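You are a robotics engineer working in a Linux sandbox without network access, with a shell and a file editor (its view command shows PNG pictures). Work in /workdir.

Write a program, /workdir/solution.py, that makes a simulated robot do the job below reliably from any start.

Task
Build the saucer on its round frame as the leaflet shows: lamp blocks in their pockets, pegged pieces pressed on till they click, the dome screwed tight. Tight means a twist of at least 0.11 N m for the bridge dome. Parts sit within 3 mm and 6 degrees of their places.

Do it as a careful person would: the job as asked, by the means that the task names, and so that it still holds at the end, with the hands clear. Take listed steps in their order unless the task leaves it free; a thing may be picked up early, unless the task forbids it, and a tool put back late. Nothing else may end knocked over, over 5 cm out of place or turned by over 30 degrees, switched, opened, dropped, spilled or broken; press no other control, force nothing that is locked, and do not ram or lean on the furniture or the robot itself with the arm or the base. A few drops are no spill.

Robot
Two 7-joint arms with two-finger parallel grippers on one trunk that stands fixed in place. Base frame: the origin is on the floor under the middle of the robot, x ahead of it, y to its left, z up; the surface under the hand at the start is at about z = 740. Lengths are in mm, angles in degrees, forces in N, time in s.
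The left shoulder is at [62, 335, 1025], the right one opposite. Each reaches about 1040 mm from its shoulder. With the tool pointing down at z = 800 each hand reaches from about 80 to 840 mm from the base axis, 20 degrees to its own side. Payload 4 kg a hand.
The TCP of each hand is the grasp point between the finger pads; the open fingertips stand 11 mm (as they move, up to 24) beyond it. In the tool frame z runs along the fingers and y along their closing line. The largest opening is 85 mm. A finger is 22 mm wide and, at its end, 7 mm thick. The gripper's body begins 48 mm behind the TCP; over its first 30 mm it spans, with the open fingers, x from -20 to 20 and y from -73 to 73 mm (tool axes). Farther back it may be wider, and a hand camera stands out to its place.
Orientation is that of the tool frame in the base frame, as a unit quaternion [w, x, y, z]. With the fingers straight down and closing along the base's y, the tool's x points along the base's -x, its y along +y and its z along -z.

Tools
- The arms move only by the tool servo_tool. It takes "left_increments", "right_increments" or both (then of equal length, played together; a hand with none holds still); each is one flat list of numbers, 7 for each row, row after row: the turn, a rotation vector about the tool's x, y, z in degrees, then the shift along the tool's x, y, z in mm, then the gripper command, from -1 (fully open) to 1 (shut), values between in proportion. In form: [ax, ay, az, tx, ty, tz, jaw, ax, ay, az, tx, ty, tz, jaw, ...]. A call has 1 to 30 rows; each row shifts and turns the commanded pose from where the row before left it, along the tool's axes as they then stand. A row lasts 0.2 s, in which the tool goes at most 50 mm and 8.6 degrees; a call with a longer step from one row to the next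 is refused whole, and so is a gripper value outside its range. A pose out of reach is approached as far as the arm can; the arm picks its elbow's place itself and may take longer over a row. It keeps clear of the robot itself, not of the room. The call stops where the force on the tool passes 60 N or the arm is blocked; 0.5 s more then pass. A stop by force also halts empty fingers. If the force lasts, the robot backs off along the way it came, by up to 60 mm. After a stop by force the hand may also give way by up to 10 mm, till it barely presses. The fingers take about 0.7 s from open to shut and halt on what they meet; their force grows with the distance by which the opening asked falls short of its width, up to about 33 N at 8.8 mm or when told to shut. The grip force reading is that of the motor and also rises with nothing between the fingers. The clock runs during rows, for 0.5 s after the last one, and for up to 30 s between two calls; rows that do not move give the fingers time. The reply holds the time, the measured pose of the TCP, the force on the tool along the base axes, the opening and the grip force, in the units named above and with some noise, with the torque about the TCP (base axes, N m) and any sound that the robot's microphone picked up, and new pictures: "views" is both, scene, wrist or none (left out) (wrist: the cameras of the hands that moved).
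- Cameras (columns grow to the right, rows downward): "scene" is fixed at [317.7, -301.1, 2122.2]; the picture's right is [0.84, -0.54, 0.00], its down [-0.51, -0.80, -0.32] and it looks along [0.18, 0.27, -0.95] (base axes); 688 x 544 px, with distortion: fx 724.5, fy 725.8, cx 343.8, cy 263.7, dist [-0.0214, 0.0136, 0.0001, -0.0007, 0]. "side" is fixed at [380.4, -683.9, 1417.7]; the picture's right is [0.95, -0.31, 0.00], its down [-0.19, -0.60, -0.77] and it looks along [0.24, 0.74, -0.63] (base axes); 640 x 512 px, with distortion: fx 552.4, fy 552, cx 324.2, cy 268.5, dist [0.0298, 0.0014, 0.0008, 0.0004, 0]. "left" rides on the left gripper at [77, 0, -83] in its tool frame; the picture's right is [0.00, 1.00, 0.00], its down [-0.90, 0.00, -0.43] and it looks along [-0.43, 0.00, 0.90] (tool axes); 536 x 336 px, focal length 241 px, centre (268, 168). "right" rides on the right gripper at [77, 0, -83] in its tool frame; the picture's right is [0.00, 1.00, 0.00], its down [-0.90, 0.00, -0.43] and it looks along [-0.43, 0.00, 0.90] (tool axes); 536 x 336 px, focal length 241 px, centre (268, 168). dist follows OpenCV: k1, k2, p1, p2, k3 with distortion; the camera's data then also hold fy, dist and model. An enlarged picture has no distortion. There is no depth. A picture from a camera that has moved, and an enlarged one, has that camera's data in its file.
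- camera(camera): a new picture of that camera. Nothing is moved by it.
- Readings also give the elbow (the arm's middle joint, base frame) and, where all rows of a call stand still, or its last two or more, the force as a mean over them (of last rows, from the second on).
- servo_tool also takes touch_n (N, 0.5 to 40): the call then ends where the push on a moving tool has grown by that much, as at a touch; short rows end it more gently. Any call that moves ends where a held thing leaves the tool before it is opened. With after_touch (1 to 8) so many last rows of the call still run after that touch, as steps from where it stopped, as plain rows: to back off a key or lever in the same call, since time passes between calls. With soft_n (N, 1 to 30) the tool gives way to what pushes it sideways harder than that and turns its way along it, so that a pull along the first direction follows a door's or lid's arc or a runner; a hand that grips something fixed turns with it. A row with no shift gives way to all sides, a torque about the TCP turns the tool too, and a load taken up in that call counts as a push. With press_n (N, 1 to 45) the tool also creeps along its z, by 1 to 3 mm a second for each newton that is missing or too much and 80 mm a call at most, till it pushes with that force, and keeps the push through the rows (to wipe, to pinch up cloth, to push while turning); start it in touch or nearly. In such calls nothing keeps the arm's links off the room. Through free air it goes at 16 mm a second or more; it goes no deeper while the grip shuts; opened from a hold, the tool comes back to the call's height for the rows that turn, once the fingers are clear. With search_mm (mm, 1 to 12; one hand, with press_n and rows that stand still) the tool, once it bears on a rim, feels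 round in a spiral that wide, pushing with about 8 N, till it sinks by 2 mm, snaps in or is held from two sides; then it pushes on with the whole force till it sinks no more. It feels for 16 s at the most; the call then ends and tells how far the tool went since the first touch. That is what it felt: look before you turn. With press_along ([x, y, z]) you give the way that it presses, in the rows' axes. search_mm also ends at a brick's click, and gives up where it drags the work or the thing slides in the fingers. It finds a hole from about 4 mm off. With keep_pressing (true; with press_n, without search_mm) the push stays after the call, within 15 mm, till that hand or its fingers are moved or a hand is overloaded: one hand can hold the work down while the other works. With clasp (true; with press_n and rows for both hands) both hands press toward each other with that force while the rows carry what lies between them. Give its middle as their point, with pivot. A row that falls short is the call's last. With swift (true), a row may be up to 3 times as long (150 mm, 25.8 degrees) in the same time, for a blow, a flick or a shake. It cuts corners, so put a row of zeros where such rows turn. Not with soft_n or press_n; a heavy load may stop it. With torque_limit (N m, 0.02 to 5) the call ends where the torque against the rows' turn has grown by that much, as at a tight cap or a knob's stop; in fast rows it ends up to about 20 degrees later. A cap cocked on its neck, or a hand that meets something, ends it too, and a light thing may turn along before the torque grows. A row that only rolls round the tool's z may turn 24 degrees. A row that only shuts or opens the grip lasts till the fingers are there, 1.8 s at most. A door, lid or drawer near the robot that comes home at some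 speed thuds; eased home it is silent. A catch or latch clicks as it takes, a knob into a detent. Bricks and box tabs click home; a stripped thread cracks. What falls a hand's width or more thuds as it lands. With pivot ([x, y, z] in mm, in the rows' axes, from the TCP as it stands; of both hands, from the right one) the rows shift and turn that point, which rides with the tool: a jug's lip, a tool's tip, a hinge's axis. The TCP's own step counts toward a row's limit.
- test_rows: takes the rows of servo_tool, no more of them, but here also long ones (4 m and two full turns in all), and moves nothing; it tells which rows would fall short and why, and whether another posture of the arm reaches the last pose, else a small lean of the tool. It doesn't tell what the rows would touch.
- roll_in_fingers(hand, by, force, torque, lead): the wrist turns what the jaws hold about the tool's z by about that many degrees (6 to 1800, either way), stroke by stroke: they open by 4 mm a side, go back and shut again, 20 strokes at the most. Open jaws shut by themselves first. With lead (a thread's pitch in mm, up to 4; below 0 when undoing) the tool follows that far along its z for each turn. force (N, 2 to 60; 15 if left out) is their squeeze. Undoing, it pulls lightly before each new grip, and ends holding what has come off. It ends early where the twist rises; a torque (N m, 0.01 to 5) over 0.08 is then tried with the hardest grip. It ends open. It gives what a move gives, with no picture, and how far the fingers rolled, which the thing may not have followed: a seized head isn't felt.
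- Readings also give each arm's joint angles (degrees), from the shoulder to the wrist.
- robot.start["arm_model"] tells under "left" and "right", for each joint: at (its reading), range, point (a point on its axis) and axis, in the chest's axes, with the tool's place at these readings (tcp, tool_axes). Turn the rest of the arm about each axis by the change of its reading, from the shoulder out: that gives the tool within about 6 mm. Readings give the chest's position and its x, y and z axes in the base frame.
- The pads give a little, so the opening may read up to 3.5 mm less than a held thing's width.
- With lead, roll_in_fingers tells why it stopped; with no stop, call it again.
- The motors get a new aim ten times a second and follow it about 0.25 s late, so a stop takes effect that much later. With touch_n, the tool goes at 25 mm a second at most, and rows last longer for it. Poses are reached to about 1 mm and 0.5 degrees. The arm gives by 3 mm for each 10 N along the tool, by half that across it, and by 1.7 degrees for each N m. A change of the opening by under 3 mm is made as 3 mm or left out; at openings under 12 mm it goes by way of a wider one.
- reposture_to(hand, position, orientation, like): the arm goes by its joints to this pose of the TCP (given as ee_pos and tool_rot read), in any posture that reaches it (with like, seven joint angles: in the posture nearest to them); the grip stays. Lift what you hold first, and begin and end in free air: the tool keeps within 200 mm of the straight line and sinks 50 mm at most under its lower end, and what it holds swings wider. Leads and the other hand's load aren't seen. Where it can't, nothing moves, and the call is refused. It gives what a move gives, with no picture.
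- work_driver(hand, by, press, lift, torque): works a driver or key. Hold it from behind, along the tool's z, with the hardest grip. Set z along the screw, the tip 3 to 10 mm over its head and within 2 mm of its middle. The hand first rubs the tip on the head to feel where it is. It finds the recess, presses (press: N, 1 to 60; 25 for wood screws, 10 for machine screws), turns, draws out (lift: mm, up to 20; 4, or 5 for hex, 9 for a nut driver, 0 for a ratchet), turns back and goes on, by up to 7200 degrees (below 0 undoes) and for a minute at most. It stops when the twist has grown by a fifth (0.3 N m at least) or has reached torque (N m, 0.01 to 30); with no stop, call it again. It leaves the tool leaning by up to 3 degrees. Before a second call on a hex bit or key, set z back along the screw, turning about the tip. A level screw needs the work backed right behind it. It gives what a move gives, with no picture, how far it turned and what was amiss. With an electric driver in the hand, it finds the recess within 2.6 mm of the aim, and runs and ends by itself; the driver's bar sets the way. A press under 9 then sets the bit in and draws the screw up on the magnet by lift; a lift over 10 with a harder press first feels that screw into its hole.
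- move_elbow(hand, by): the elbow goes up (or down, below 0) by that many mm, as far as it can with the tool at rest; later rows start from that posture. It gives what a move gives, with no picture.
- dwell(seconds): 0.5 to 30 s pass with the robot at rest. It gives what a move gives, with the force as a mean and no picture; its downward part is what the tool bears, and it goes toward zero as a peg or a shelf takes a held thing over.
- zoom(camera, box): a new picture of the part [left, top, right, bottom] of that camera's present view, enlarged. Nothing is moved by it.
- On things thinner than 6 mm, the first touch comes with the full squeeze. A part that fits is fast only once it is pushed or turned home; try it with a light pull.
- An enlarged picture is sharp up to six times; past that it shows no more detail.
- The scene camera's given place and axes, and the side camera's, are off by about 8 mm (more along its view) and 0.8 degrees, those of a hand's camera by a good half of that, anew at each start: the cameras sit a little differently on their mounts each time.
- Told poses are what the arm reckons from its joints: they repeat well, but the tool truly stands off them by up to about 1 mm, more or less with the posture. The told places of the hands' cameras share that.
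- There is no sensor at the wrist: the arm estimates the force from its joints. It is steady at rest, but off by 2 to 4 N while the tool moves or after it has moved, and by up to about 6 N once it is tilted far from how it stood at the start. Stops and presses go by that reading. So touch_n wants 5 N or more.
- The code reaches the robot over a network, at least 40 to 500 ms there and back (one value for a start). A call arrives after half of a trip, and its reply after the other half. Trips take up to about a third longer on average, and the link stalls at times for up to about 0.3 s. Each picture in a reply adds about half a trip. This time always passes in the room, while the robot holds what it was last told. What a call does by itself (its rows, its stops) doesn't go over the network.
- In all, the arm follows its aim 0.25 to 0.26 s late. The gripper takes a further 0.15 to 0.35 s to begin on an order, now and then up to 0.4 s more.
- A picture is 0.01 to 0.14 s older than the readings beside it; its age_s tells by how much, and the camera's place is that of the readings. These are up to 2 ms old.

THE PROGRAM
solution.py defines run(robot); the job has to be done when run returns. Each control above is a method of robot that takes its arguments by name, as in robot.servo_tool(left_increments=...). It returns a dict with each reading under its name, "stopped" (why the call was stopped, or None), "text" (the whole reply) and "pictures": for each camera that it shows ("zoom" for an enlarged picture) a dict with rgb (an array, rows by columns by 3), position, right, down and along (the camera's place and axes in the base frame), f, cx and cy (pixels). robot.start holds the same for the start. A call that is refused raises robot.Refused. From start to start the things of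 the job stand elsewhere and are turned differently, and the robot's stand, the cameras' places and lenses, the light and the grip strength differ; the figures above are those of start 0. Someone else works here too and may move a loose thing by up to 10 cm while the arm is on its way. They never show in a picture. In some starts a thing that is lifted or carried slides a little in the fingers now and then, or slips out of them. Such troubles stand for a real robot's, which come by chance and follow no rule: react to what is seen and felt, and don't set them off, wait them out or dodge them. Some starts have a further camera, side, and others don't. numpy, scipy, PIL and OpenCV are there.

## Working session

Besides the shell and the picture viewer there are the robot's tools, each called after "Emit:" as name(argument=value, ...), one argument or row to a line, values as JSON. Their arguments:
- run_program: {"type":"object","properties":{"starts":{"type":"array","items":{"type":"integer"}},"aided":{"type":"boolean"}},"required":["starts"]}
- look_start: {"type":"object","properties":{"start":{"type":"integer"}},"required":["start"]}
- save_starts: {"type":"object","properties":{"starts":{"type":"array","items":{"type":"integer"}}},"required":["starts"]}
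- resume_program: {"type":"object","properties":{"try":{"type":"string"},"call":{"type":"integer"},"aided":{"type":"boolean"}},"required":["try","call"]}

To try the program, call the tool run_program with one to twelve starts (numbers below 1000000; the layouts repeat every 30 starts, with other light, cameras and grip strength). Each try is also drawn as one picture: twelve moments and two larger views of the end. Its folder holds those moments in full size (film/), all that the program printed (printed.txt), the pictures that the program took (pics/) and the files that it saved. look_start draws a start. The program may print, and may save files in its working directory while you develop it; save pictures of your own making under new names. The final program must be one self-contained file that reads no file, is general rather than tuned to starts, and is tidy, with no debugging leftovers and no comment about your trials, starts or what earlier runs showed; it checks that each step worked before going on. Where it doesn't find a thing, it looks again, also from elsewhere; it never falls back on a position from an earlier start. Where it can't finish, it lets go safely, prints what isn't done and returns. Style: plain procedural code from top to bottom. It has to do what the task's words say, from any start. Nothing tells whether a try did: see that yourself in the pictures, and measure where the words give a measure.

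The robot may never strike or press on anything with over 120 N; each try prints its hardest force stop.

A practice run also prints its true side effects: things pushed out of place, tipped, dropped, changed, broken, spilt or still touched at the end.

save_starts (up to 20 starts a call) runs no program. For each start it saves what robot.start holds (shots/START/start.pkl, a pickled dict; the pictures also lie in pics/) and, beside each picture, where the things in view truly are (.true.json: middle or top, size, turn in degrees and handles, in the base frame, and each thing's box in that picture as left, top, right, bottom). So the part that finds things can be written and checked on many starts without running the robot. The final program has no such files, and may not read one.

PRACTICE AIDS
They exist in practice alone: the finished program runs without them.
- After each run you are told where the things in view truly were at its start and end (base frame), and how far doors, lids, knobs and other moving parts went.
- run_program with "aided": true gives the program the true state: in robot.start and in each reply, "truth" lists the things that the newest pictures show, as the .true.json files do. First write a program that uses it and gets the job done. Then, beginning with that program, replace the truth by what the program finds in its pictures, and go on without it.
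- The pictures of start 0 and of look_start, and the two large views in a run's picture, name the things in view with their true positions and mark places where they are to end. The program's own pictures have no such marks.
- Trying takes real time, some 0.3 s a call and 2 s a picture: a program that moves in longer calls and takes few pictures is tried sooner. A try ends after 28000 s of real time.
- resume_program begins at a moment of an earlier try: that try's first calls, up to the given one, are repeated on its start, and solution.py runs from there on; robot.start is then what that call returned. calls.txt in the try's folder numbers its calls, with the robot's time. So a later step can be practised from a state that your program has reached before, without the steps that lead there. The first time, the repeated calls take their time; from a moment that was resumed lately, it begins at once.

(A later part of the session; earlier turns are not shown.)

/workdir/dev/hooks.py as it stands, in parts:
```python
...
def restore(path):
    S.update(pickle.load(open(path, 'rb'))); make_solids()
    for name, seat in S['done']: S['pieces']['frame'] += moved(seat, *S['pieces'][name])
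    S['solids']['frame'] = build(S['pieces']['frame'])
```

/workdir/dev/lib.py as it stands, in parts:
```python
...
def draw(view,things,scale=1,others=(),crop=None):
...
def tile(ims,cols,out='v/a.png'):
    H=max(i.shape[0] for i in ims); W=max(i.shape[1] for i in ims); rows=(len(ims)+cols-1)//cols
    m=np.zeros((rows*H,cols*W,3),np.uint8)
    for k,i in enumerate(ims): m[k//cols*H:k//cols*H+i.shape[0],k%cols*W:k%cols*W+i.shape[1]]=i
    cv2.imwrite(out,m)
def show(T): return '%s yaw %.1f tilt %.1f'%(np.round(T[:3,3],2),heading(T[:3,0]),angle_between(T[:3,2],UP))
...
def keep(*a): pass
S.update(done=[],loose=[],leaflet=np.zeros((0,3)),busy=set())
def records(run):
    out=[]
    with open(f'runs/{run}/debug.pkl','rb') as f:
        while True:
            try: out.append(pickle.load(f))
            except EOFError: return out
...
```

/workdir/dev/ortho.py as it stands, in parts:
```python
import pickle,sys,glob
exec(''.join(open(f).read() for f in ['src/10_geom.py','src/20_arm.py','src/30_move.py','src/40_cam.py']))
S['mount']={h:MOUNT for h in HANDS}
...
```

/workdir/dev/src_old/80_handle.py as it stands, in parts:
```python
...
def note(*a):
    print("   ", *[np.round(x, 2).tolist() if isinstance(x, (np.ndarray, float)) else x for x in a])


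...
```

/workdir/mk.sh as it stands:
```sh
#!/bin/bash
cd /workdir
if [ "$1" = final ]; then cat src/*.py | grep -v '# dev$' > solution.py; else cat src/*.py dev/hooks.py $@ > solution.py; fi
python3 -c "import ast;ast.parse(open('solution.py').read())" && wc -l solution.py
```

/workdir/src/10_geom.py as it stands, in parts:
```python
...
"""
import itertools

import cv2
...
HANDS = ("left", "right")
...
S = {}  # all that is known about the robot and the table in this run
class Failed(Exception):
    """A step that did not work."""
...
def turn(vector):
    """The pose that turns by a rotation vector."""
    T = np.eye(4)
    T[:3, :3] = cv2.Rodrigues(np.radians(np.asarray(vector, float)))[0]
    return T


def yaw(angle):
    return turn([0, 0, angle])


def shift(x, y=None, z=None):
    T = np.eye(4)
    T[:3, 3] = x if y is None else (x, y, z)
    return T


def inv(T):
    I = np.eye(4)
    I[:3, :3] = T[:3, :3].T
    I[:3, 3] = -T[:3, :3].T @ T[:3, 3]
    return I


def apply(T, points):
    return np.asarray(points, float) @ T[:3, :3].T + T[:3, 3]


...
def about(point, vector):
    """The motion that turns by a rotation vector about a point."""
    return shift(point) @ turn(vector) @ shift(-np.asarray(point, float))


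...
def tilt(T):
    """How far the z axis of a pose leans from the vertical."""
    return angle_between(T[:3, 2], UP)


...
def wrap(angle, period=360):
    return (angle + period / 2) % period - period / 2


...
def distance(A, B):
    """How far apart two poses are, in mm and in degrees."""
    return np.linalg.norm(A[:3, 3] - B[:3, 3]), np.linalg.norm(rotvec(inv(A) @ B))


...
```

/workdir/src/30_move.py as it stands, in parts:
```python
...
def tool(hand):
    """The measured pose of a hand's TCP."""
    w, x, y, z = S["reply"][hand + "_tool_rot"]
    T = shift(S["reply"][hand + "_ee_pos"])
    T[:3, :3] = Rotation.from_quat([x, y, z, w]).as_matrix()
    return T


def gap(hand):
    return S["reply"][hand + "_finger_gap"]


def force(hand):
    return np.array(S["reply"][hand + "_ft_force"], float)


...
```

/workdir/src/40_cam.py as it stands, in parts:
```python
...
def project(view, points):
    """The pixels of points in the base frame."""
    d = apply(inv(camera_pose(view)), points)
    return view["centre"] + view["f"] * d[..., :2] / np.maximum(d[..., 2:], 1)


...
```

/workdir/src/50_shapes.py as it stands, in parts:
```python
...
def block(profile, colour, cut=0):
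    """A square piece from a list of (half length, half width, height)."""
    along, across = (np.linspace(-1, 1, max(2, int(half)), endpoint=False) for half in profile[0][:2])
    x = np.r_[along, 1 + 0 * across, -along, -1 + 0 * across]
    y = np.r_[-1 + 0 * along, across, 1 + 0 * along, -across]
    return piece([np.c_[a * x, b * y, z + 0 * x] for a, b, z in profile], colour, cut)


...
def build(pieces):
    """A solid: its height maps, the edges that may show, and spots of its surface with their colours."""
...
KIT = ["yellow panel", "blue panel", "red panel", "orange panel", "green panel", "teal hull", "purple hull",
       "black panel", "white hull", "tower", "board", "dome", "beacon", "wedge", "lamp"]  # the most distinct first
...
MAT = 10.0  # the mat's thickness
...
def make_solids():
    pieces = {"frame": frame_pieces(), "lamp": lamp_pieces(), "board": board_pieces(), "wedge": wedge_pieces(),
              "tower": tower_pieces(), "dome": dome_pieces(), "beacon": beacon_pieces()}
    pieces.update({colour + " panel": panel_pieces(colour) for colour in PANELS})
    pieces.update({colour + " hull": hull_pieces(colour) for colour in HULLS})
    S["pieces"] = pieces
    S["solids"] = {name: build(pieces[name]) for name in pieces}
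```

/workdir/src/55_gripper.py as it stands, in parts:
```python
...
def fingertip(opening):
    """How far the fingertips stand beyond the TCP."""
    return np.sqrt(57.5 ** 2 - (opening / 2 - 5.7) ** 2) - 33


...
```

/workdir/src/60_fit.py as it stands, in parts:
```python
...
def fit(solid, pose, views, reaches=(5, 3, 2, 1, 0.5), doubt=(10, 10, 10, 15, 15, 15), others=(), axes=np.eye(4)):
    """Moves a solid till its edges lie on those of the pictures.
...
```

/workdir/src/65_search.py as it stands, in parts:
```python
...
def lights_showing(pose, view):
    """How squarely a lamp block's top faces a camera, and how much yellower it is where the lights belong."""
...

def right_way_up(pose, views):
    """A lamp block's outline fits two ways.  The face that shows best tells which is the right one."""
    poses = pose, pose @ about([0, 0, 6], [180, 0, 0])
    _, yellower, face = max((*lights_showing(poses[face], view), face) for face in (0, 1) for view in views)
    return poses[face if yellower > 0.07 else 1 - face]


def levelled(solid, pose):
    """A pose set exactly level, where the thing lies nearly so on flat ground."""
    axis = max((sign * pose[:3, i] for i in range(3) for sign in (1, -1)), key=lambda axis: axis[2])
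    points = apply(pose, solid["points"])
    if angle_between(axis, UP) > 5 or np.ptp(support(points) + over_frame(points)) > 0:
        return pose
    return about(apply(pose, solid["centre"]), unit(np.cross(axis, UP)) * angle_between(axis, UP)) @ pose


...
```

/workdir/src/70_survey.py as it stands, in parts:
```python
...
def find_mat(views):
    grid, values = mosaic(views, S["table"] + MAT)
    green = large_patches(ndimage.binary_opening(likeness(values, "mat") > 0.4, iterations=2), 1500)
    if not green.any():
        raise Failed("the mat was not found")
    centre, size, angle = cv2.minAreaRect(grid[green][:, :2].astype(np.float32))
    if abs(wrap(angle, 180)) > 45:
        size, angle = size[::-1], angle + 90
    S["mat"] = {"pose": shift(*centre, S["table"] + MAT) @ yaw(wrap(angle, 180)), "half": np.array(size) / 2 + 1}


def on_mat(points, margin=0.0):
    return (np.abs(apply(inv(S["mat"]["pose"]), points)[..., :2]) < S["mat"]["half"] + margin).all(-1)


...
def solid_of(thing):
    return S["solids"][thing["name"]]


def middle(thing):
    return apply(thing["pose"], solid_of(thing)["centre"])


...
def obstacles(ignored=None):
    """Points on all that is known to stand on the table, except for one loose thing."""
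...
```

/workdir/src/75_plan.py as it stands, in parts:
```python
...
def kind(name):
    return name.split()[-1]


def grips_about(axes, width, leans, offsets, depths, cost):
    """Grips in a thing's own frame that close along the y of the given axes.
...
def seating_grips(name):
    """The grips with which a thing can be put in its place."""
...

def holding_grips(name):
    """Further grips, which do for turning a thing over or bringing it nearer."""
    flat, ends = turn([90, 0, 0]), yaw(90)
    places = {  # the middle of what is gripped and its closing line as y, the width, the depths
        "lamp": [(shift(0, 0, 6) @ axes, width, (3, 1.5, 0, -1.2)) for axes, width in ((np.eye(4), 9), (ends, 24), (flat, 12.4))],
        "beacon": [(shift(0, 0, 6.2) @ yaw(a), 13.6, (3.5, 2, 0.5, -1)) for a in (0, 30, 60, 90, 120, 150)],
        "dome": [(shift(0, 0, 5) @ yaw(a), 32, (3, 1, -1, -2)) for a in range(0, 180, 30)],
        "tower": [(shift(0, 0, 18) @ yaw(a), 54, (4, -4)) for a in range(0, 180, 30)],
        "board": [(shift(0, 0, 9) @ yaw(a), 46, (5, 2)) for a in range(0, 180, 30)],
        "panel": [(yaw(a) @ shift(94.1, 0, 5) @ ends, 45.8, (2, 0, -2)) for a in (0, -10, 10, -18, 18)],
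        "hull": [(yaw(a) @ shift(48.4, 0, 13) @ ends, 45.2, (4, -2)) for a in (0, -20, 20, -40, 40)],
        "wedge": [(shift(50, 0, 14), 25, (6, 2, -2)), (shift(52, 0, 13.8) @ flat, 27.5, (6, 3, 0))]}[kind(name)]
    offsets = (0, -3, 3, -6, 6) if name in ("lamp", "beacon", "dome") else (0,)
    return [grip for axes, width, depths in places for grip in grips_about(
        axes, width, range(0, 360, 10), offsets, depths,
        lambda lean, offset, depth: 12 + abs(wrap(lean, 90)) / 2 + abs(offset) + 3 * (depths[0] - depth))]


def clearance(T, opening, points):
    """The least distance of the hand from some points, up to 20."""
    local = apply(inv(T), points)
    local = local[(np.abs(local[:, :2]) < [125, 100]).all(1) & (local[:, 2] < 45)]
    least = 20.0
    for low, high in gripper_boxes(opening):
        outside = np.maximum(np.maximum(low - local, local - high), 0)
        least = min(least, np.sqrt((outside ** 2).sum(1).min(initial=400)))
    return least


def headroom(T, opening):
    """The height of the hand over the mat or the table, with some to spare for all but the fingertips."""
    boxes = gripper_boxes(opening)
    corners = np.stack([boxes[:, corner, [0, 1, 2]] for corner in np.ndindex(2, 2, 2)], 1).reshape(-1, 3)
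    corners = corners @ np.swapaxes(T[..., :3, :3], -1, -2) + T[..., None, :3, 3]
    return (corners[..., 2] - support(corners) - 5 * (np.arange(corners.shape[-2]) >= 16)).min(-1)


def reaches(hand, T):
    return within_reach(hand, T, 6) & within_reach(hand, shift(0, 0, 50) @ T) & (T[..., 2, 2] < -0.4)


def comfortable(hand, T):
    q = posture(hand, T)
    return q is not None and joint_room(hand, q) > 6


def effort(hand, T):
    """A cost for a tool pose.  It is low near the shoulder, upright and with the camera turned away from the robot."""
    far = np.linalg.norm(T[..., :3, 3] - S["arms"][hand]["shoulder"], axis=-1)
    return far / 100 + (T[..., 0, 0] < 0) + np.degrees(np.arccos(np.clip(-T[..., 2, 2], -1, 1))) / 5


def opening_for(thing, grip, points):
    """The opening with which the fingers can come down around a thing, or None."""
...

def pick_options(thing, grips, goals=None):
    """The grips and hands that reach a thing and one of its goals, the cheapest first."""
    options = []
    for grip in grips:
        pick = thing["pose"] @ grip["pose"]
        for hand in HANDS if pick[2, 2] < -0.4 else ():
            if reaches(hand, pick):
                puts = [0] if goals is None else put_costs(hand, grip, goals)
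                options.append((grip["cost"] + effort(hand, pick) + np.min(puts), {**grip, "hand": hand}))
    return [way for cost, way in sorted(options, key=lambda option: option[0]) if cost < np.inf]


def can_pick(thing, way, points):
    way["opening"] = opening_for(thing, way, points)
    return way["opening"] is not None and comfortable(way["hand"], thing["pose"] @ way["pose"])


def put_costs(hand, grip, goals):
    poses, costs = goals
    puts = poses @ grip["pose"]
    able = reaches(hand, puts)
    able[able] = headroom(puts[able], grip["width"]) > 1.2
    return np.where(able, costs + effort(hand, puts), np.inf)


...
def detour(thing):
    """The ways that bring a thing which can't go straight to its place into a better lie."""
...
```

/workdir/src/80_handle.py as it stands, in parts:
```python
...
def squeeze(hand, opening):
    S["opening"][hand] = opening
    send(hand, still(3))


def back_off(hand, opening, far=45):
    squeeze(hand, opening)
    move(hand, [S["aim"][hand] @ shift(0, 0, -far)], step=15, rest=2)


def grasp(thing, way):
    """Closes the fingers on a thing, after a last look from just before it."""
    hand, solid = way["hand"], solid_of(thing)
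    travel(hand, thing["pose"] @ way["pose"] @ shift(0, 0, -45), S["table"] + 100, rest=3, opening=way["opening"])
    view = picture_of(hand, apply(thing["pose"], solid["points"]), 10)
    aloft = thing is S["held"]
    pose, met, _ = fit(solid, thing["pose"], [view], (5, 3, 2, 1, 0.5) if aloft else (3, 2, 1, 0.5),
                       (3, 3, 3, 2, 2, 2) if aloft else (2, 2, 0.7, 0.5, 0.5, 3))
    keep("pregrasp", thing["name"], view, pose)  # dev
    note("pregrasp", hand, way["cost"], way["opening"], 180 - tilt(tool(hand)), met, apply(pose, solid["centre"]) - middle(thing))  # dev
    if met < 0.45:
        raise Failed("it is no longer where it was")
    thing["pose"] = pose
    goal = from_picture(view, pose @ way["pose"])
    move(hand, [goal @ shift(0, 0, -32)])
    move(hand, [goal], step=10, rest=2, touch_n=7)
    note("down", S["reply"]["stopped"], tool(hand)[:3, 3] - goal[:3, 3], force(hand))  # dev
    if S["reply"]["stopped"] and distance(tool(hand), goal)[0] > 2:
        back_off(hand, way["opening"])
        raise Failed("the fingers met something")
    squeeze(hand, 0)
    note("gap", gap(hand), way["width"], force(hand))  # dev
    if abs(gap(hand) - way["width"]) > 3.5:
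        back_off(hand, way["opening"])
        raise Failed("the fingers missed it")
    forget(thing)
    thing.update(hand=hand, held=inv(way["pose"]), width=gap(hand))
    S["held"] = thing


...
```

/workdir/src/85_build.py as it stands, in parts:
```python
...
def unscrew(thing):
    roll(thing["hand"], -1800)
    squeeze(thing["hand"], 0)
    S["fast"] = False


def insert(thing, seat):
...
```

View /workdir/v/a.png

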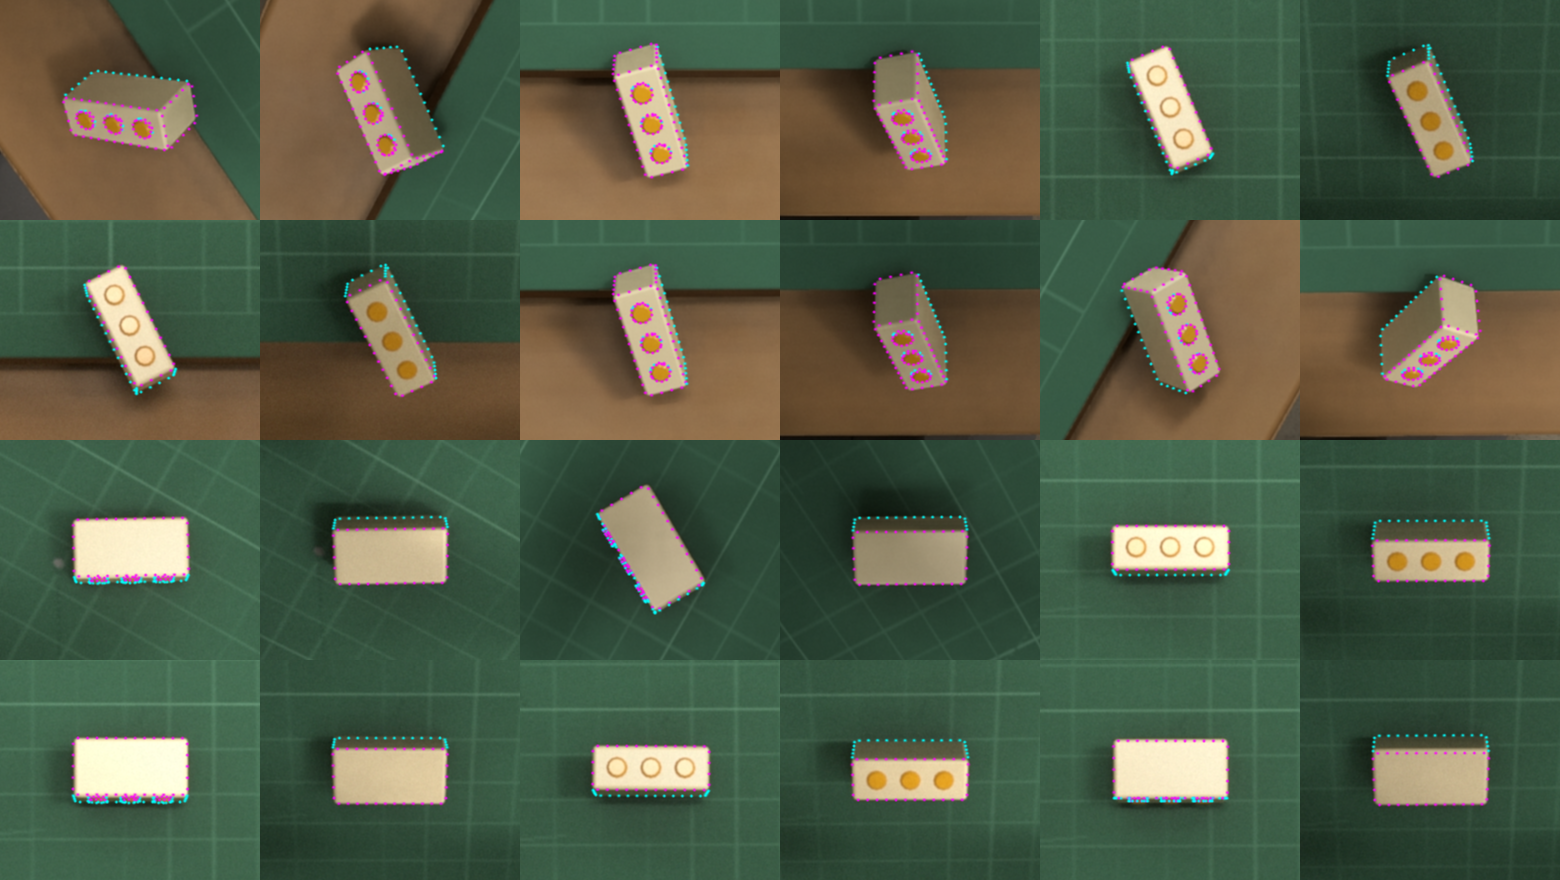

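```bash
cd /workdir && python3 - <<'E'
p='src/65_search.py'; s=open(p).read()
a=s.index('def right_way_up'); b=s.index('def levelled')
s=s[:a]+'''def right_way_up(pose, views):
    """A lamp block's outline fits two ways.  Its top shows the lights in some picture, its bottom in none."""
    poses = pose, pose @ about([0, 0, 6], [180, 0, 0])
    sights = [(*lights_showing(poses[face], view), face) for face in (0, 1) for view in views]
    _, yellower, face = max(sights, key=lambda sight: sight[1] * min(sight[0], 0.4))
    return poses[face if yellower > 0.1 else 1 - max(sights)[2]]


'''+s[b:]
open(p,'w').write(s)
E
cd dev; cat > t25.py <<'E'
exec(open('lib.py').read())
make_solids()
for run in ('018_start18','018_start0','018_start2','018_start11','015_start4'):
  R=records(run)
  for i,r in enumerate(R):
    if r[0]=='inspect' and r[1]=='lamp':
        S['mount']=r[-1]['mount']
        p=max(r[3],key=lambda e:e[0])[1]
        q=right_way_up(p,r[2])
        a=np.array([[lights_showing(x,v) for v in r[2]] for x in (q,q@about([0,0,6],[180,0,0]))])
        if tilt(p)>10: print(run,i,round(tilt(p)),round(tilt(q)),a.round(2).reshape(2,-1).tolist())
E
python3 t25.py | awk '{print}' | cut -c1-150 | head -90
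```

```text
018_start18 36 38 38 [[0.68, 1.45, 0.8, 1.33], [0.0, 0.0, 0.0, 0.0]]
018_start18 38 32 32 [[0.9, 1.39, 0.58, 1.35], [0.0, 0.0, 0.0, 0.0]]
018_start18 55 179 1 [[0.99, 0.06, 0.94, 1.34], [0.0, 0.0, 0.0, 0.0]]
018_start18 59 178 2 [[0.98, 0.05, 0.95, 1.31], [0.0, 0.0, 0.0, 0.0]]
018_start18 63 32 32 [[0.9, 1.41, 0.58, 1.38], [0.0, 0.0, 0.0, 0.0]]
018_start18 71 37 37 [[0.81, 1.27, 0.5, 1.13], [0.0, 0.0, 0.0, 0.0]]
018_start18 79 87 87 [[0.15, 0.17, 0.0, 0.0], [0.0, 0.0, 0.26, 0.02]]
018_start18 91 90 90 [[0.01, 0.02, 0.0, 0.0], [0.0, 0.0, 0.34, 0.01]]
018_start18 95 179 1 [[0.99, 0.06, 0.93, 1.29], [0.0, 0.0, 0.0, 0.0]]
018_start18 99 86 86 [[0.18, 0.29, 0.0, 0.0], [0.0, 0.0, 0.25, -0.01]]
018_start18 103 179 1 [[0.99, 0.05, 0.93, 1.28], [0.0, 0.0, 0.0, 0.0]]
018_start18 107 96 96 [[0.0, -0.0, 0.0, 0.0], [0.0, 0.0, 0.41, 0.07]]
018_start18 111 179 1 [[0.99, 0.06, 0.93, 1.32], [0.0, 0.0, 0.0, 0.0]]
018_start18 115 86 86 [[0.17, 0.27, 0.0, 0.0], [0.0, 0.0, 0.25, 0.01]]
018_start18 119 179 1 [[0.99, 0.05, 0.93, 1.3], [0.0, 0.0, 0.0, 0.0]]
018_start18 123 87 87 [[0.16, 0.26, 0.0, 0.0], [0.0, 0.0, 0.26, -0.01]]
018_start18 127 179 1 [[0.99, 0.06, 0.93, 1.3], [0.0, 0.0, 0.0, 0.0]]
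018_start0 32 87 87 [[0.15, 0.16, 0.0, 0.0], [0.0, 0.0, 0.26, 0.0]]
018_start0 33 85 85 [[0.12, 0.1, 0.0, 0.0], [0.0, 0.0, 0.23, -0.0]]
018_start0 36 86 86 [[0.17, 0.22, 0.0, 0.0], [0.0, 0.0, 0.25, 0.01]]
018_start0 62 88 88 [[0.14, 0.15, 0.0, 0.0], [0.0, 0.0, 0.28, 0.0]]
018_start0 66 91 91 [[0.0, 0.0, 0.3, 0.63], [0.13, 0.03, 0.0, 0.0]]
018_start0 78 87 87 [[0.15, 0.21, 0.0, 0.0], [0.0, 0.0, 0.27, 0.0]]
018_start0 82 85 85 [[0.19, 0.27, 0.0, 0.0], [0.0, 0.0, 0.23, -0.0]]
018_start0 94 86 86 [[0.15, 0.33, 0.0, 0.0], [0.0, 0.0, 0.27, 0.0]]
018_start0 95 86 86 [[0.17, 0.39, 0.0, 0.0], [0.0, 0.0, 0.26, -0.01]]
018_start0 112 87 87 [[0.14, 0.3, 0.0, 0.0], [0.0, 0.0, 0.27, 0.0]]
018_start0 113 87 87 [[0.14, 0.33, 0.0, 0.0], [0.0, 0.0, 0.28, -0.0]]
018_start0 114 87 87 [[0.14, 0.3, 0.0, 0.0], [0.0, 0.0, 0.28, 0.0]]
018_start0 131 87 87 [[0.15, 0.32, 0.0, 0.0], [0.0, 0.0, 0.27, 0.01]]
018_start0 132 87 87 [[0.15, 0.3, 0.0, 0.0], [0.0, 0.0, 0.28, 0.0]]
018_start0 133 87 87 [[0.15, 0.35, 0.0, 0.0], [0.0, 0.0, 0.27, 0.0]]
018_start0 150 86 86 [[0.15, 0.32, 0.0, 0.0], [0.0, 0.0, 0.27, -0.01]]
018_start0 151 86 86 [[0.16, 0.31, 0.0, 0.0], [0.0, 0.0, 0.27, -0.0]]
018_start0 152 87 87 [[0.15, 0.33, 0.0, 0.0], [0.0, 0.0, 0.27, -0.0]]
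018_start0 169 87 87 [[0.15, 0.32, 0.0, 0.0], [0.0, 0.0, 0.27, 0.0]]
018_start0 170 87 87 [[0.15, 0.31, 0.0, 0.0], [0.0, 0.0, 0.28, 0.0]]
018_start0 171 86 86 [[0.16, 0.35, 0.0, 0.0], [0.0, 0.0, 0.27, 0.0]]
018_start2 36 90 90 [[0.03, 0.57, 0.0, 0.0], [0.0, 0.0, 0.33, 0.01]]
018_start2 37 87 87 [[0.05, -0.01, 0.0, 0.0], [0.0, 0.0, 0.32, 0.05]]
018_start2 38 91 91 [[-0.01, 0.02, 0.0, 0.0], [0.0, 0.0, 0.38, 0.0]]
018_start2 68 90 90 [[0.02, 0.53, 0.0, 0.0], [0.0, 0.0, 0.34, 0.02]]
018_start2 86 85 85 [[0.0, 0.0, 0.0, 0.0], [0.1, 0.03, 0.09, 0.04]]
018_start2 98 91 91 [[0.0, 0.0, 0.0, 0.0], [0.0, 0.0, 0.39, -0.01]]
018_start11 36 31 31 [[0.92, 1.41, 0.61, 1.38], [0.0, 0.0, 0.0, 0.0]]
018_start11 37 49 49 [[0.69, 1.45, 0.28, 0.59], [0.0, 0.0, 0.0, 0.0]]
018_start11 74 29 29 [[0.93, 1.45, 0.63, 1.41], [0.0, 0.0, 0.0, 0.0]]
018_start11 82 49 49 [[0.69, 1.45, 0.29, 0.7], [0.0, 0.0, 0.0, 0.0]]
015_start4 33 87 87 [[0.12, 0.13, 0.0, 0.0], [0.0, 0.0, 0.31, -0.0]]
015_start4 78 87 87 [[0.13, 0.17, 0.0, 0.0], [0.0, 0.0, 0.3, -0.01]]
```

```bash
cd /workdir/dev; cat > t26.py <<'E'
exec(open('lib.py').read())
restore('runs/018_start0/cp05.pkl')
th=[t for t in S['loose'] if t['name']=='lamp'][0]
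print(show(th['pose']),middle(th),show(S['mat']['pose']),S['mat']['half'],S['table'])
R=records('018_start0')
r=[r for r in R if r[0]=='inspect' and r[1]=='lamp'][-1]
ims=[]
for v in r[2]:
    im=draw(v,[(S['solids']['lamp'],r[3][0][1])],1.5)
    for u in project(v,apply(S["mat"]["pose"], block([(*S["mat"]["half"], 0)], "mat")["rings"][0])): cv2.circle(im,tuple((u*1.5).astype(int).tolist()),2,(0,0,255),-1)
    ims.append(im)
tile(ims,2)
t=time.time()
pts=obstacles(th)
opts=pick_options(th,seating_grips('lamp')+holding_grips('lamp'))
ok=[w for w in opts if can_pick(th,w,pts)]
print(len(opts),len(ok),time.time()-t)
for w in ok[:10]: print(w['hand'],w['width'],w['cost'],w['opening'],show(th['pose']@w['pose']))
E
python3 t26.py
```

```text
[471.61 -72.56 745.16] yaw -124.1 tilt 90.0 [466.48 -69.32 745.26] [638.    61.   749.86] yaw 0.0 tilt 0.0 [159. 420.] 739.8585997986274
1800 0 1.8597679138183594
```

View /workdir/v/a.png

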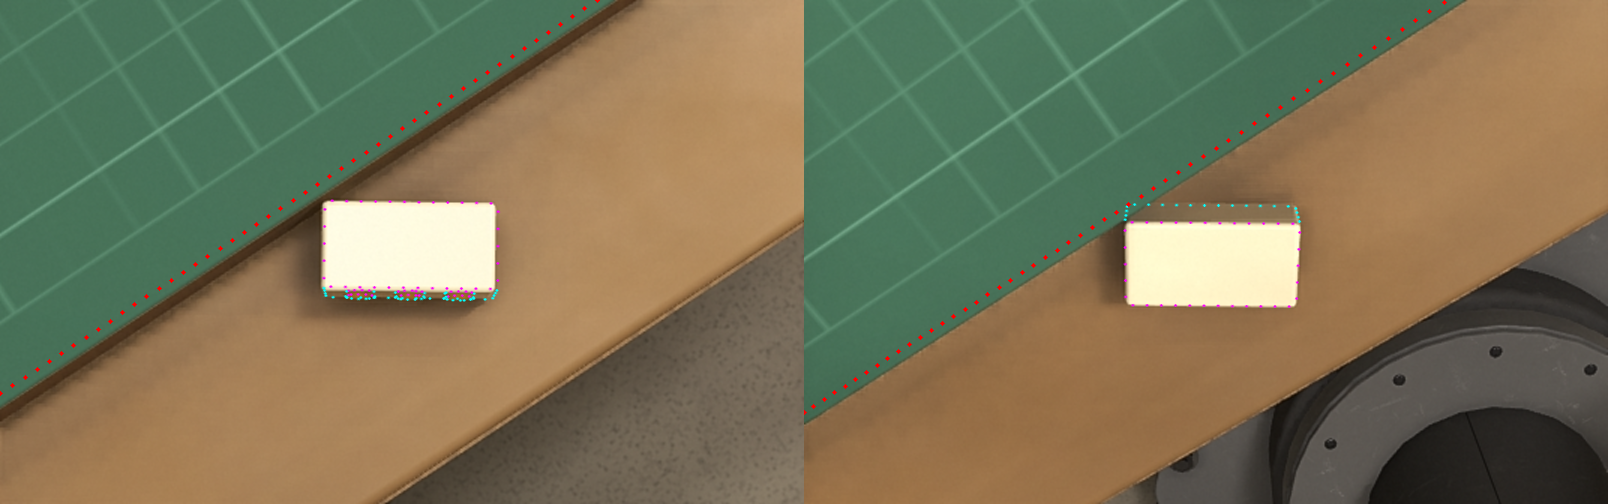

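```bash
cd /workdir && python3 - <<'E'
p='src/75_plan.py'; s=open(p).read()
a=s.index('def holding_grips'); b=s.index('def clearance')
s=s[:a]+'''@functools.cache
def holding_grips(name):
    """Further grips, which do for turning a thing over or bringing it nearer."""
    flat, ends, shallow = turn([90, 0, 0]), yaw(90), (3, 1.5, 0, -1.5)
    places = {  # the middle of what is gripped with its closing line as y, the width, the depths, half the faces there
        "lamp": [(shift(0, 0, 6) @ axes, width, shallow, face)
                 for axes, width, face in ((np.eye(4), 9, (12, 6)), (ends, 24, (4.5, 6)), (flat, 12.4, (12, 4.5)))],
        "beacon": [(shift(0, 0, 6.2) @ yaw(a), 13.6, shallow, (2.5, 6)) for a in range(0, 180, 30)]
        + [(shift(0, 0, 6.2) @ flat, 12.5, shallow, (5, 5))],
        "dome": [(shift(0, 0, 4.6) @ yaw(a), 32, shallow, (3.5, 4.6)) for a in range(0, 180, 30)],
        "tower": [(shift(0, 0, 18) @ yaw(a), 54, (4, -4), None) for a in range(0, 180, 30)],
        "board": [(shift(0, 0, 9) @ yaw(a), 46, (5, 2), None) for a in range(0, 180, 30)],
        "panel": [(yaw(a) @ shift(94.1, 0, 5) @ ends, 45.8, (2, 0, -2), None) for a in (0, -10, 10, -18, 18)],
        "hull": [(yaw(a) @ shift(48.4, 0, 13) @ ends, 45.2, (4, -2), None) for a in (0, -20, 20, -40, 40)],
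        "wedge": [(shift(50, 0, 14), 25, (6, 2, -2), None), (shift(52, 0, 13.8) @ flat, 27.5, (6, 3, 0), None)]}
    grips = []
    for axes, width, depths, face in places[kind(name)]:
        most = int(face[0] + 6) // 3 * 3 if face else 0
        some = grips_about(axes, width, range(0, 360, 10), range(-most, most + 1, 3), depths, lambda lean, offset, depth:
                           12 + abs(wrap(lean, 90)) / 2 + abs(offset) + 3 * (depths[0] - depth))
        grips += [grip for grip in some if not face or pad_area(grip, axes, face) > 18]
    return grips


def pad_area(grip, axes, face):
    """How many square millimetres of a face lie under a finger's pad."""
    x, z = np.meshgrid(*(np.arange(0.5 - half, half) for half in face))
    points = apply(inv(grip["pose"]) @ axes, np.stack([x, 0 * x, z], -1))
    return ((np.abs(points[..., 0]) < 11) & (points[..., 2] < fingertip(grip["width"]))).sum()


'''+s[b:]
a=s.index('def pick_options'); b=s.index('def put_costs')
s=s[:a]+'''def pick_options(thing, grips, goals=None):
    """The grips and hands that reach a thing and one of its goals, the cheapest first."""
    picks, widths = thing["pose"] @ np.array([grip["pose"] for grip in grips]), np.array([grip["width"] for grip in grips])
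    clear, options = picks[:, 2, 2] < -0.4, []
    for width in np.unique(widths):
        clear[clear & (widths == width)] = headroom(picks[clear & (widths == width)], width + 6) > 0.8
    for hand in HANDS:
        for number in np.nonzero(clear & reaches(hand, picks))[0]:
            grip, puts = grips[number], [0] if goals is None else put_costs(hand, grips[number], goals)
            options.append((grip["cost"] + effort(hand, picks[number]) + np.min(puts), {**grip, "hand": hand}))
    return [way for cost, way in sorted(options, key=lambda option: option[0]) if cost < np.inf]


def can_pick(thing, way, points):
    T = thing["pose"] @ way["pose"]
    if any(mm < 2.5 and degrees < 8 for mm, degrees in (distance(T, failed) for failed in S["failed grips"])):
        return False
    way["opening"] = opening_for(thing, way, points)
    return way["opening"] is not None and comfortable(way["hand"], T)


'''+s[b:]
s=s.replace('''    corners = np.stack([boxes[:, corner, [0, 1, 2]] for corner in np.ndindex(2, 2, 2)], 1).reshape(-1, 3)
''','''    corners = np.stack([boxes[:, corner, [0, 1, 2]] for corner in np.ndindex(2, 2, 2)], 1).reshape(-1, 3)
''')
open(p,'w').write(s)

p='src/10_geom.py'; s=open(p).read()
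s=s.replace('import itertools\n','import functools\nimport itertools\n')
open(p,'w').write(s)

p='src/80_handle.py'; s=open(p).read()
s=s.replace('''    if S["reply"]["stopped"] and distance(tool(hand), goal)[0] > 2:
        back_off(hand, way["opening"])
        raise Failed("the fingers met something")
    squeeze(hand, 0)
    note("gap", gap(hand), way["width"], force(hand))  # dev
    if abs(gap(hand) - way["width"]) > 3.5:
        back_off(hand, way["opening"])
        raise Failed("the fingers missed it")
''','''    blocked = S["reply"]["stopped"] and distance(tool(hand), goal)[0] > 2
    if not blocked:
        squeeze(hand, 0)
    note("gap", gap(hand), way["width"], force(hand))  # dev
    if blocked or abs(gap(hand) - way["width"]) > 3.5:
        back_off(hand, way["opening"])
        S["failed grips"].append(pose @ way["pose"])
        raise Failed("the fingers met something" if blocked else "the fingers missed it")
''')
open(p,'w').write(s)

p='src/85_build.py'; s=open(p).read()
s=s.replace('''    S["fast"] = False
    for _ in range(10):
        thing = None''','''    S.update({"fast": False, "failed grips": []})
    for _ in range(14):
        thing = None''')
open(p,'w').write(s)

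p='src/70_survey.py'; s=open(p).read()
s=s.replace('''"half": np.array(size) / 2 + 1}
''','''"half": np.array(size) / 2 + 1.5}


def see_mat(views, thing):
    """Measures the mat's edge next to a thing."""
    if "mat" not in S["solids"]:
        S["solids"]["mat"] = build([block([(*S["mat"]["half"], -MAT), (*S["mat"]["half"], 0)], "mat")])
    pose, met, _ = fit(S["solids"]["mat"], S["mat"]["pose"], views, (4, 2, 1), (2, 2, 0.3, 0.01, 0.01, 0.02),
                       [(solid_of(thing), thing["pose"])])
    note("mat", met, pose[:3, 3] - S["mat"]["pose"][:3, 3])  # dev
    if met > 0.5:
        S["mat"]["pose"] = pose
''')
s=s.replace('''    thing["pose"] = pose
    return True
''','''    thing["pose"] = pose
    if on_mat(centre, solid["size"] + 12) and not on_mat(centre, -solid["size"]):
        see_mat(views, thing)
    return True
''')
open(p,'w').write(s)
E
sed -i 's/^S.update(done=\[\]/S.update({"failed grips":[]},done=[]/' dev/lib.py
cd dev; cat > t26.py <<'E'
exec(open('lib.py').read())
restore('runs/018_start0/cp05.pkl')
th=[t for t in S['loose'] if t['name']=='lamp'][0]
R=records('018_start0')
r=[r for r in R if r[0]=='inspect' and r[1]=='lamp'][-1]
th['pose']=levelled(S['solids']['lamp'],r[3][0][1])
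t=time.time(); see_mat(r[2],th); print(time.time()-t)
t=time.time(); see_mat(r[2],th); print(time.time()-t)
ims=[]
for v in r[2]:
    ims.append(draw(v,[(S['solids']['lamp'],r[3][0][1]),(S['solids']['mat'],S['mat']['pose'])],1.5))
tile(ims,2)
for n in KIT:
    t=time.time(); print(n,len(holding_grips(n)),round(time.time()-t,1),end='; ')
t=time.time()
pts=obstacles(th)
opts=pick_options(th,seating_grips('lamp')+holding_grips('lamp'))
ok=[w for w in opts if can_pick(th,w,pts)]
print(len(opts),len(ok),time.time()-t)
for w in ok[:10]: print(w['hand'],w['width'],w['cost'],w['opening'],show(th['pose']@w['pose']))
t=time.time(); w=detour(th); print(time.time()-t,[(x['hand'],x['width'],x['cost'],show(x['goal'])) for x in w])
E
python3 t26.py
```

```text
    mat 0.9 [-1.4, -0.0, -0.05]
0.3711888790130615
    mat 0.91 [-0.02, -0.0, -0.04]
0.015439987182617188
yellow panel 1080 0.0; blue panel 1080 0.0; red panel 1080 0.0; orange panel 1080 0.0; green panel 1080 0.0; teal hull 720 0.0; purple hull 720 0.0; black panel 1080 0.0; white hull 720 0.0; tower 864 0.0; board 864 0.0; dome 9920 0.7; beacon 9576 0.6; wedge 432 0.0; lamp 8304 0.6; 198 33 1.6964409351348877
right 12.4 27.0 18.4 [456.69 -81.53 765.64] yaw 55.9 tilt 180.0
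left 12.4 27.0 18.4 [456.69 -81.53 765.64] yaw 55.9 tilt 180.0
left 12.4 27.0 18.4 [456.69 -81.53 765.64] yaw -124.1 tilt 180.0
right 12.4 30.0 18.4 [455.01 -84.01 765.64] yaw 55.9 tilt 180.0
left 12.4 30.0 18.4 [455.01 -84.01 765.64] yaw 55.9 tilt 180.0
right 12.4 31.5 18.4 [456.69 -81.53 767.14] yaw 55.9 tilt 180.0
left 12.4 30.0 18.4 [455.01 -84.01 765.64] yaw -124.1 tilt 180.0
left 12.4 31.5 18.4 [456.69 -81.53 767.14] yaw 55.9 tilt 180.0
left 12.4 31.5 18.4 [456.69 -81.53 767.14] yaw -124.1 tilt 180.0
right 12.4 34.5 18.4 [455.01 -84.01 767.14] yaw 55.9 tilt 180.0
0.6004047393798828 [('right', 12.4, 27.0, '[526.85 -48.09 754.26] yaw -150.0 tilt 90.0')]
```

View /workdir/v/a.png

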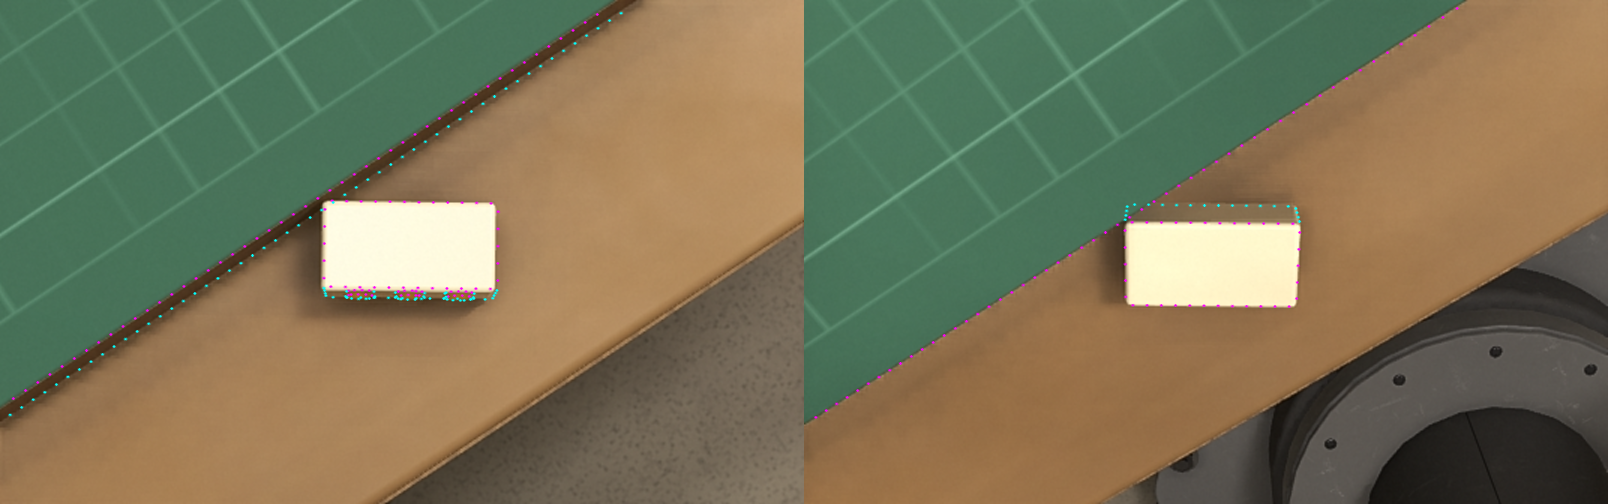

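```bash
cd /workdir && ./mk.sh && df -h . | tail -1 && du -sh runs/018* && du -sh runs/018_start2/*
```

```text
2039 solution.py
/dev/vda        252G  3.3G   78G   5% /
137M	runs/018_start0
200M	runs/018_start11
118M	runs/018_start18
190M	runs/018_start2
16K	runs/018_start2/calls.txt
56K	runs/018_start2/cp00.pkl
56K	runs/018_start2/cp01.pkl
56K	runs/018_start2/cp02.pkl
56K	runs/018_start2/cp03.pkl
56K	runs/018_start2/cp04.pkl
56K	runs/018_start2/cp05.pkl
56K	runs/018_start2/cp06.pkl
56K	runs/018_start2/cp07.pkl
56K	runs/018_start2/cp08.pkl
56K	runs/018_start2/cp09.pkl
56K	runs/018_start2/cp10.pkl
56K	runs/018_start2/cp11.pkl
56K	runs/018_start2/cp12.pkl
56K	runs/018_start2/cp13.pkl
56K	runs/018_start2/cp14.pkl
56K	runs/018_start2/cp15.pkl
56K	runs/018_start2/cp16.pkl
56K	runs/018_start2/cp17.pkl
56K	runs/018_start2/cp18.pkl
56K	runs/018_start2/cp19.pkl
131M	runs/018_start2/debug.pkl
3.0M	runs/018_start2/film
1.4M	runs/018_start2/film.png
54M	runs/018_start2/pics
28K	runs/018_start2/printed.txt
92K	runs/018_start2/solution.py
56K	runs/018_start2/state.pkl
```

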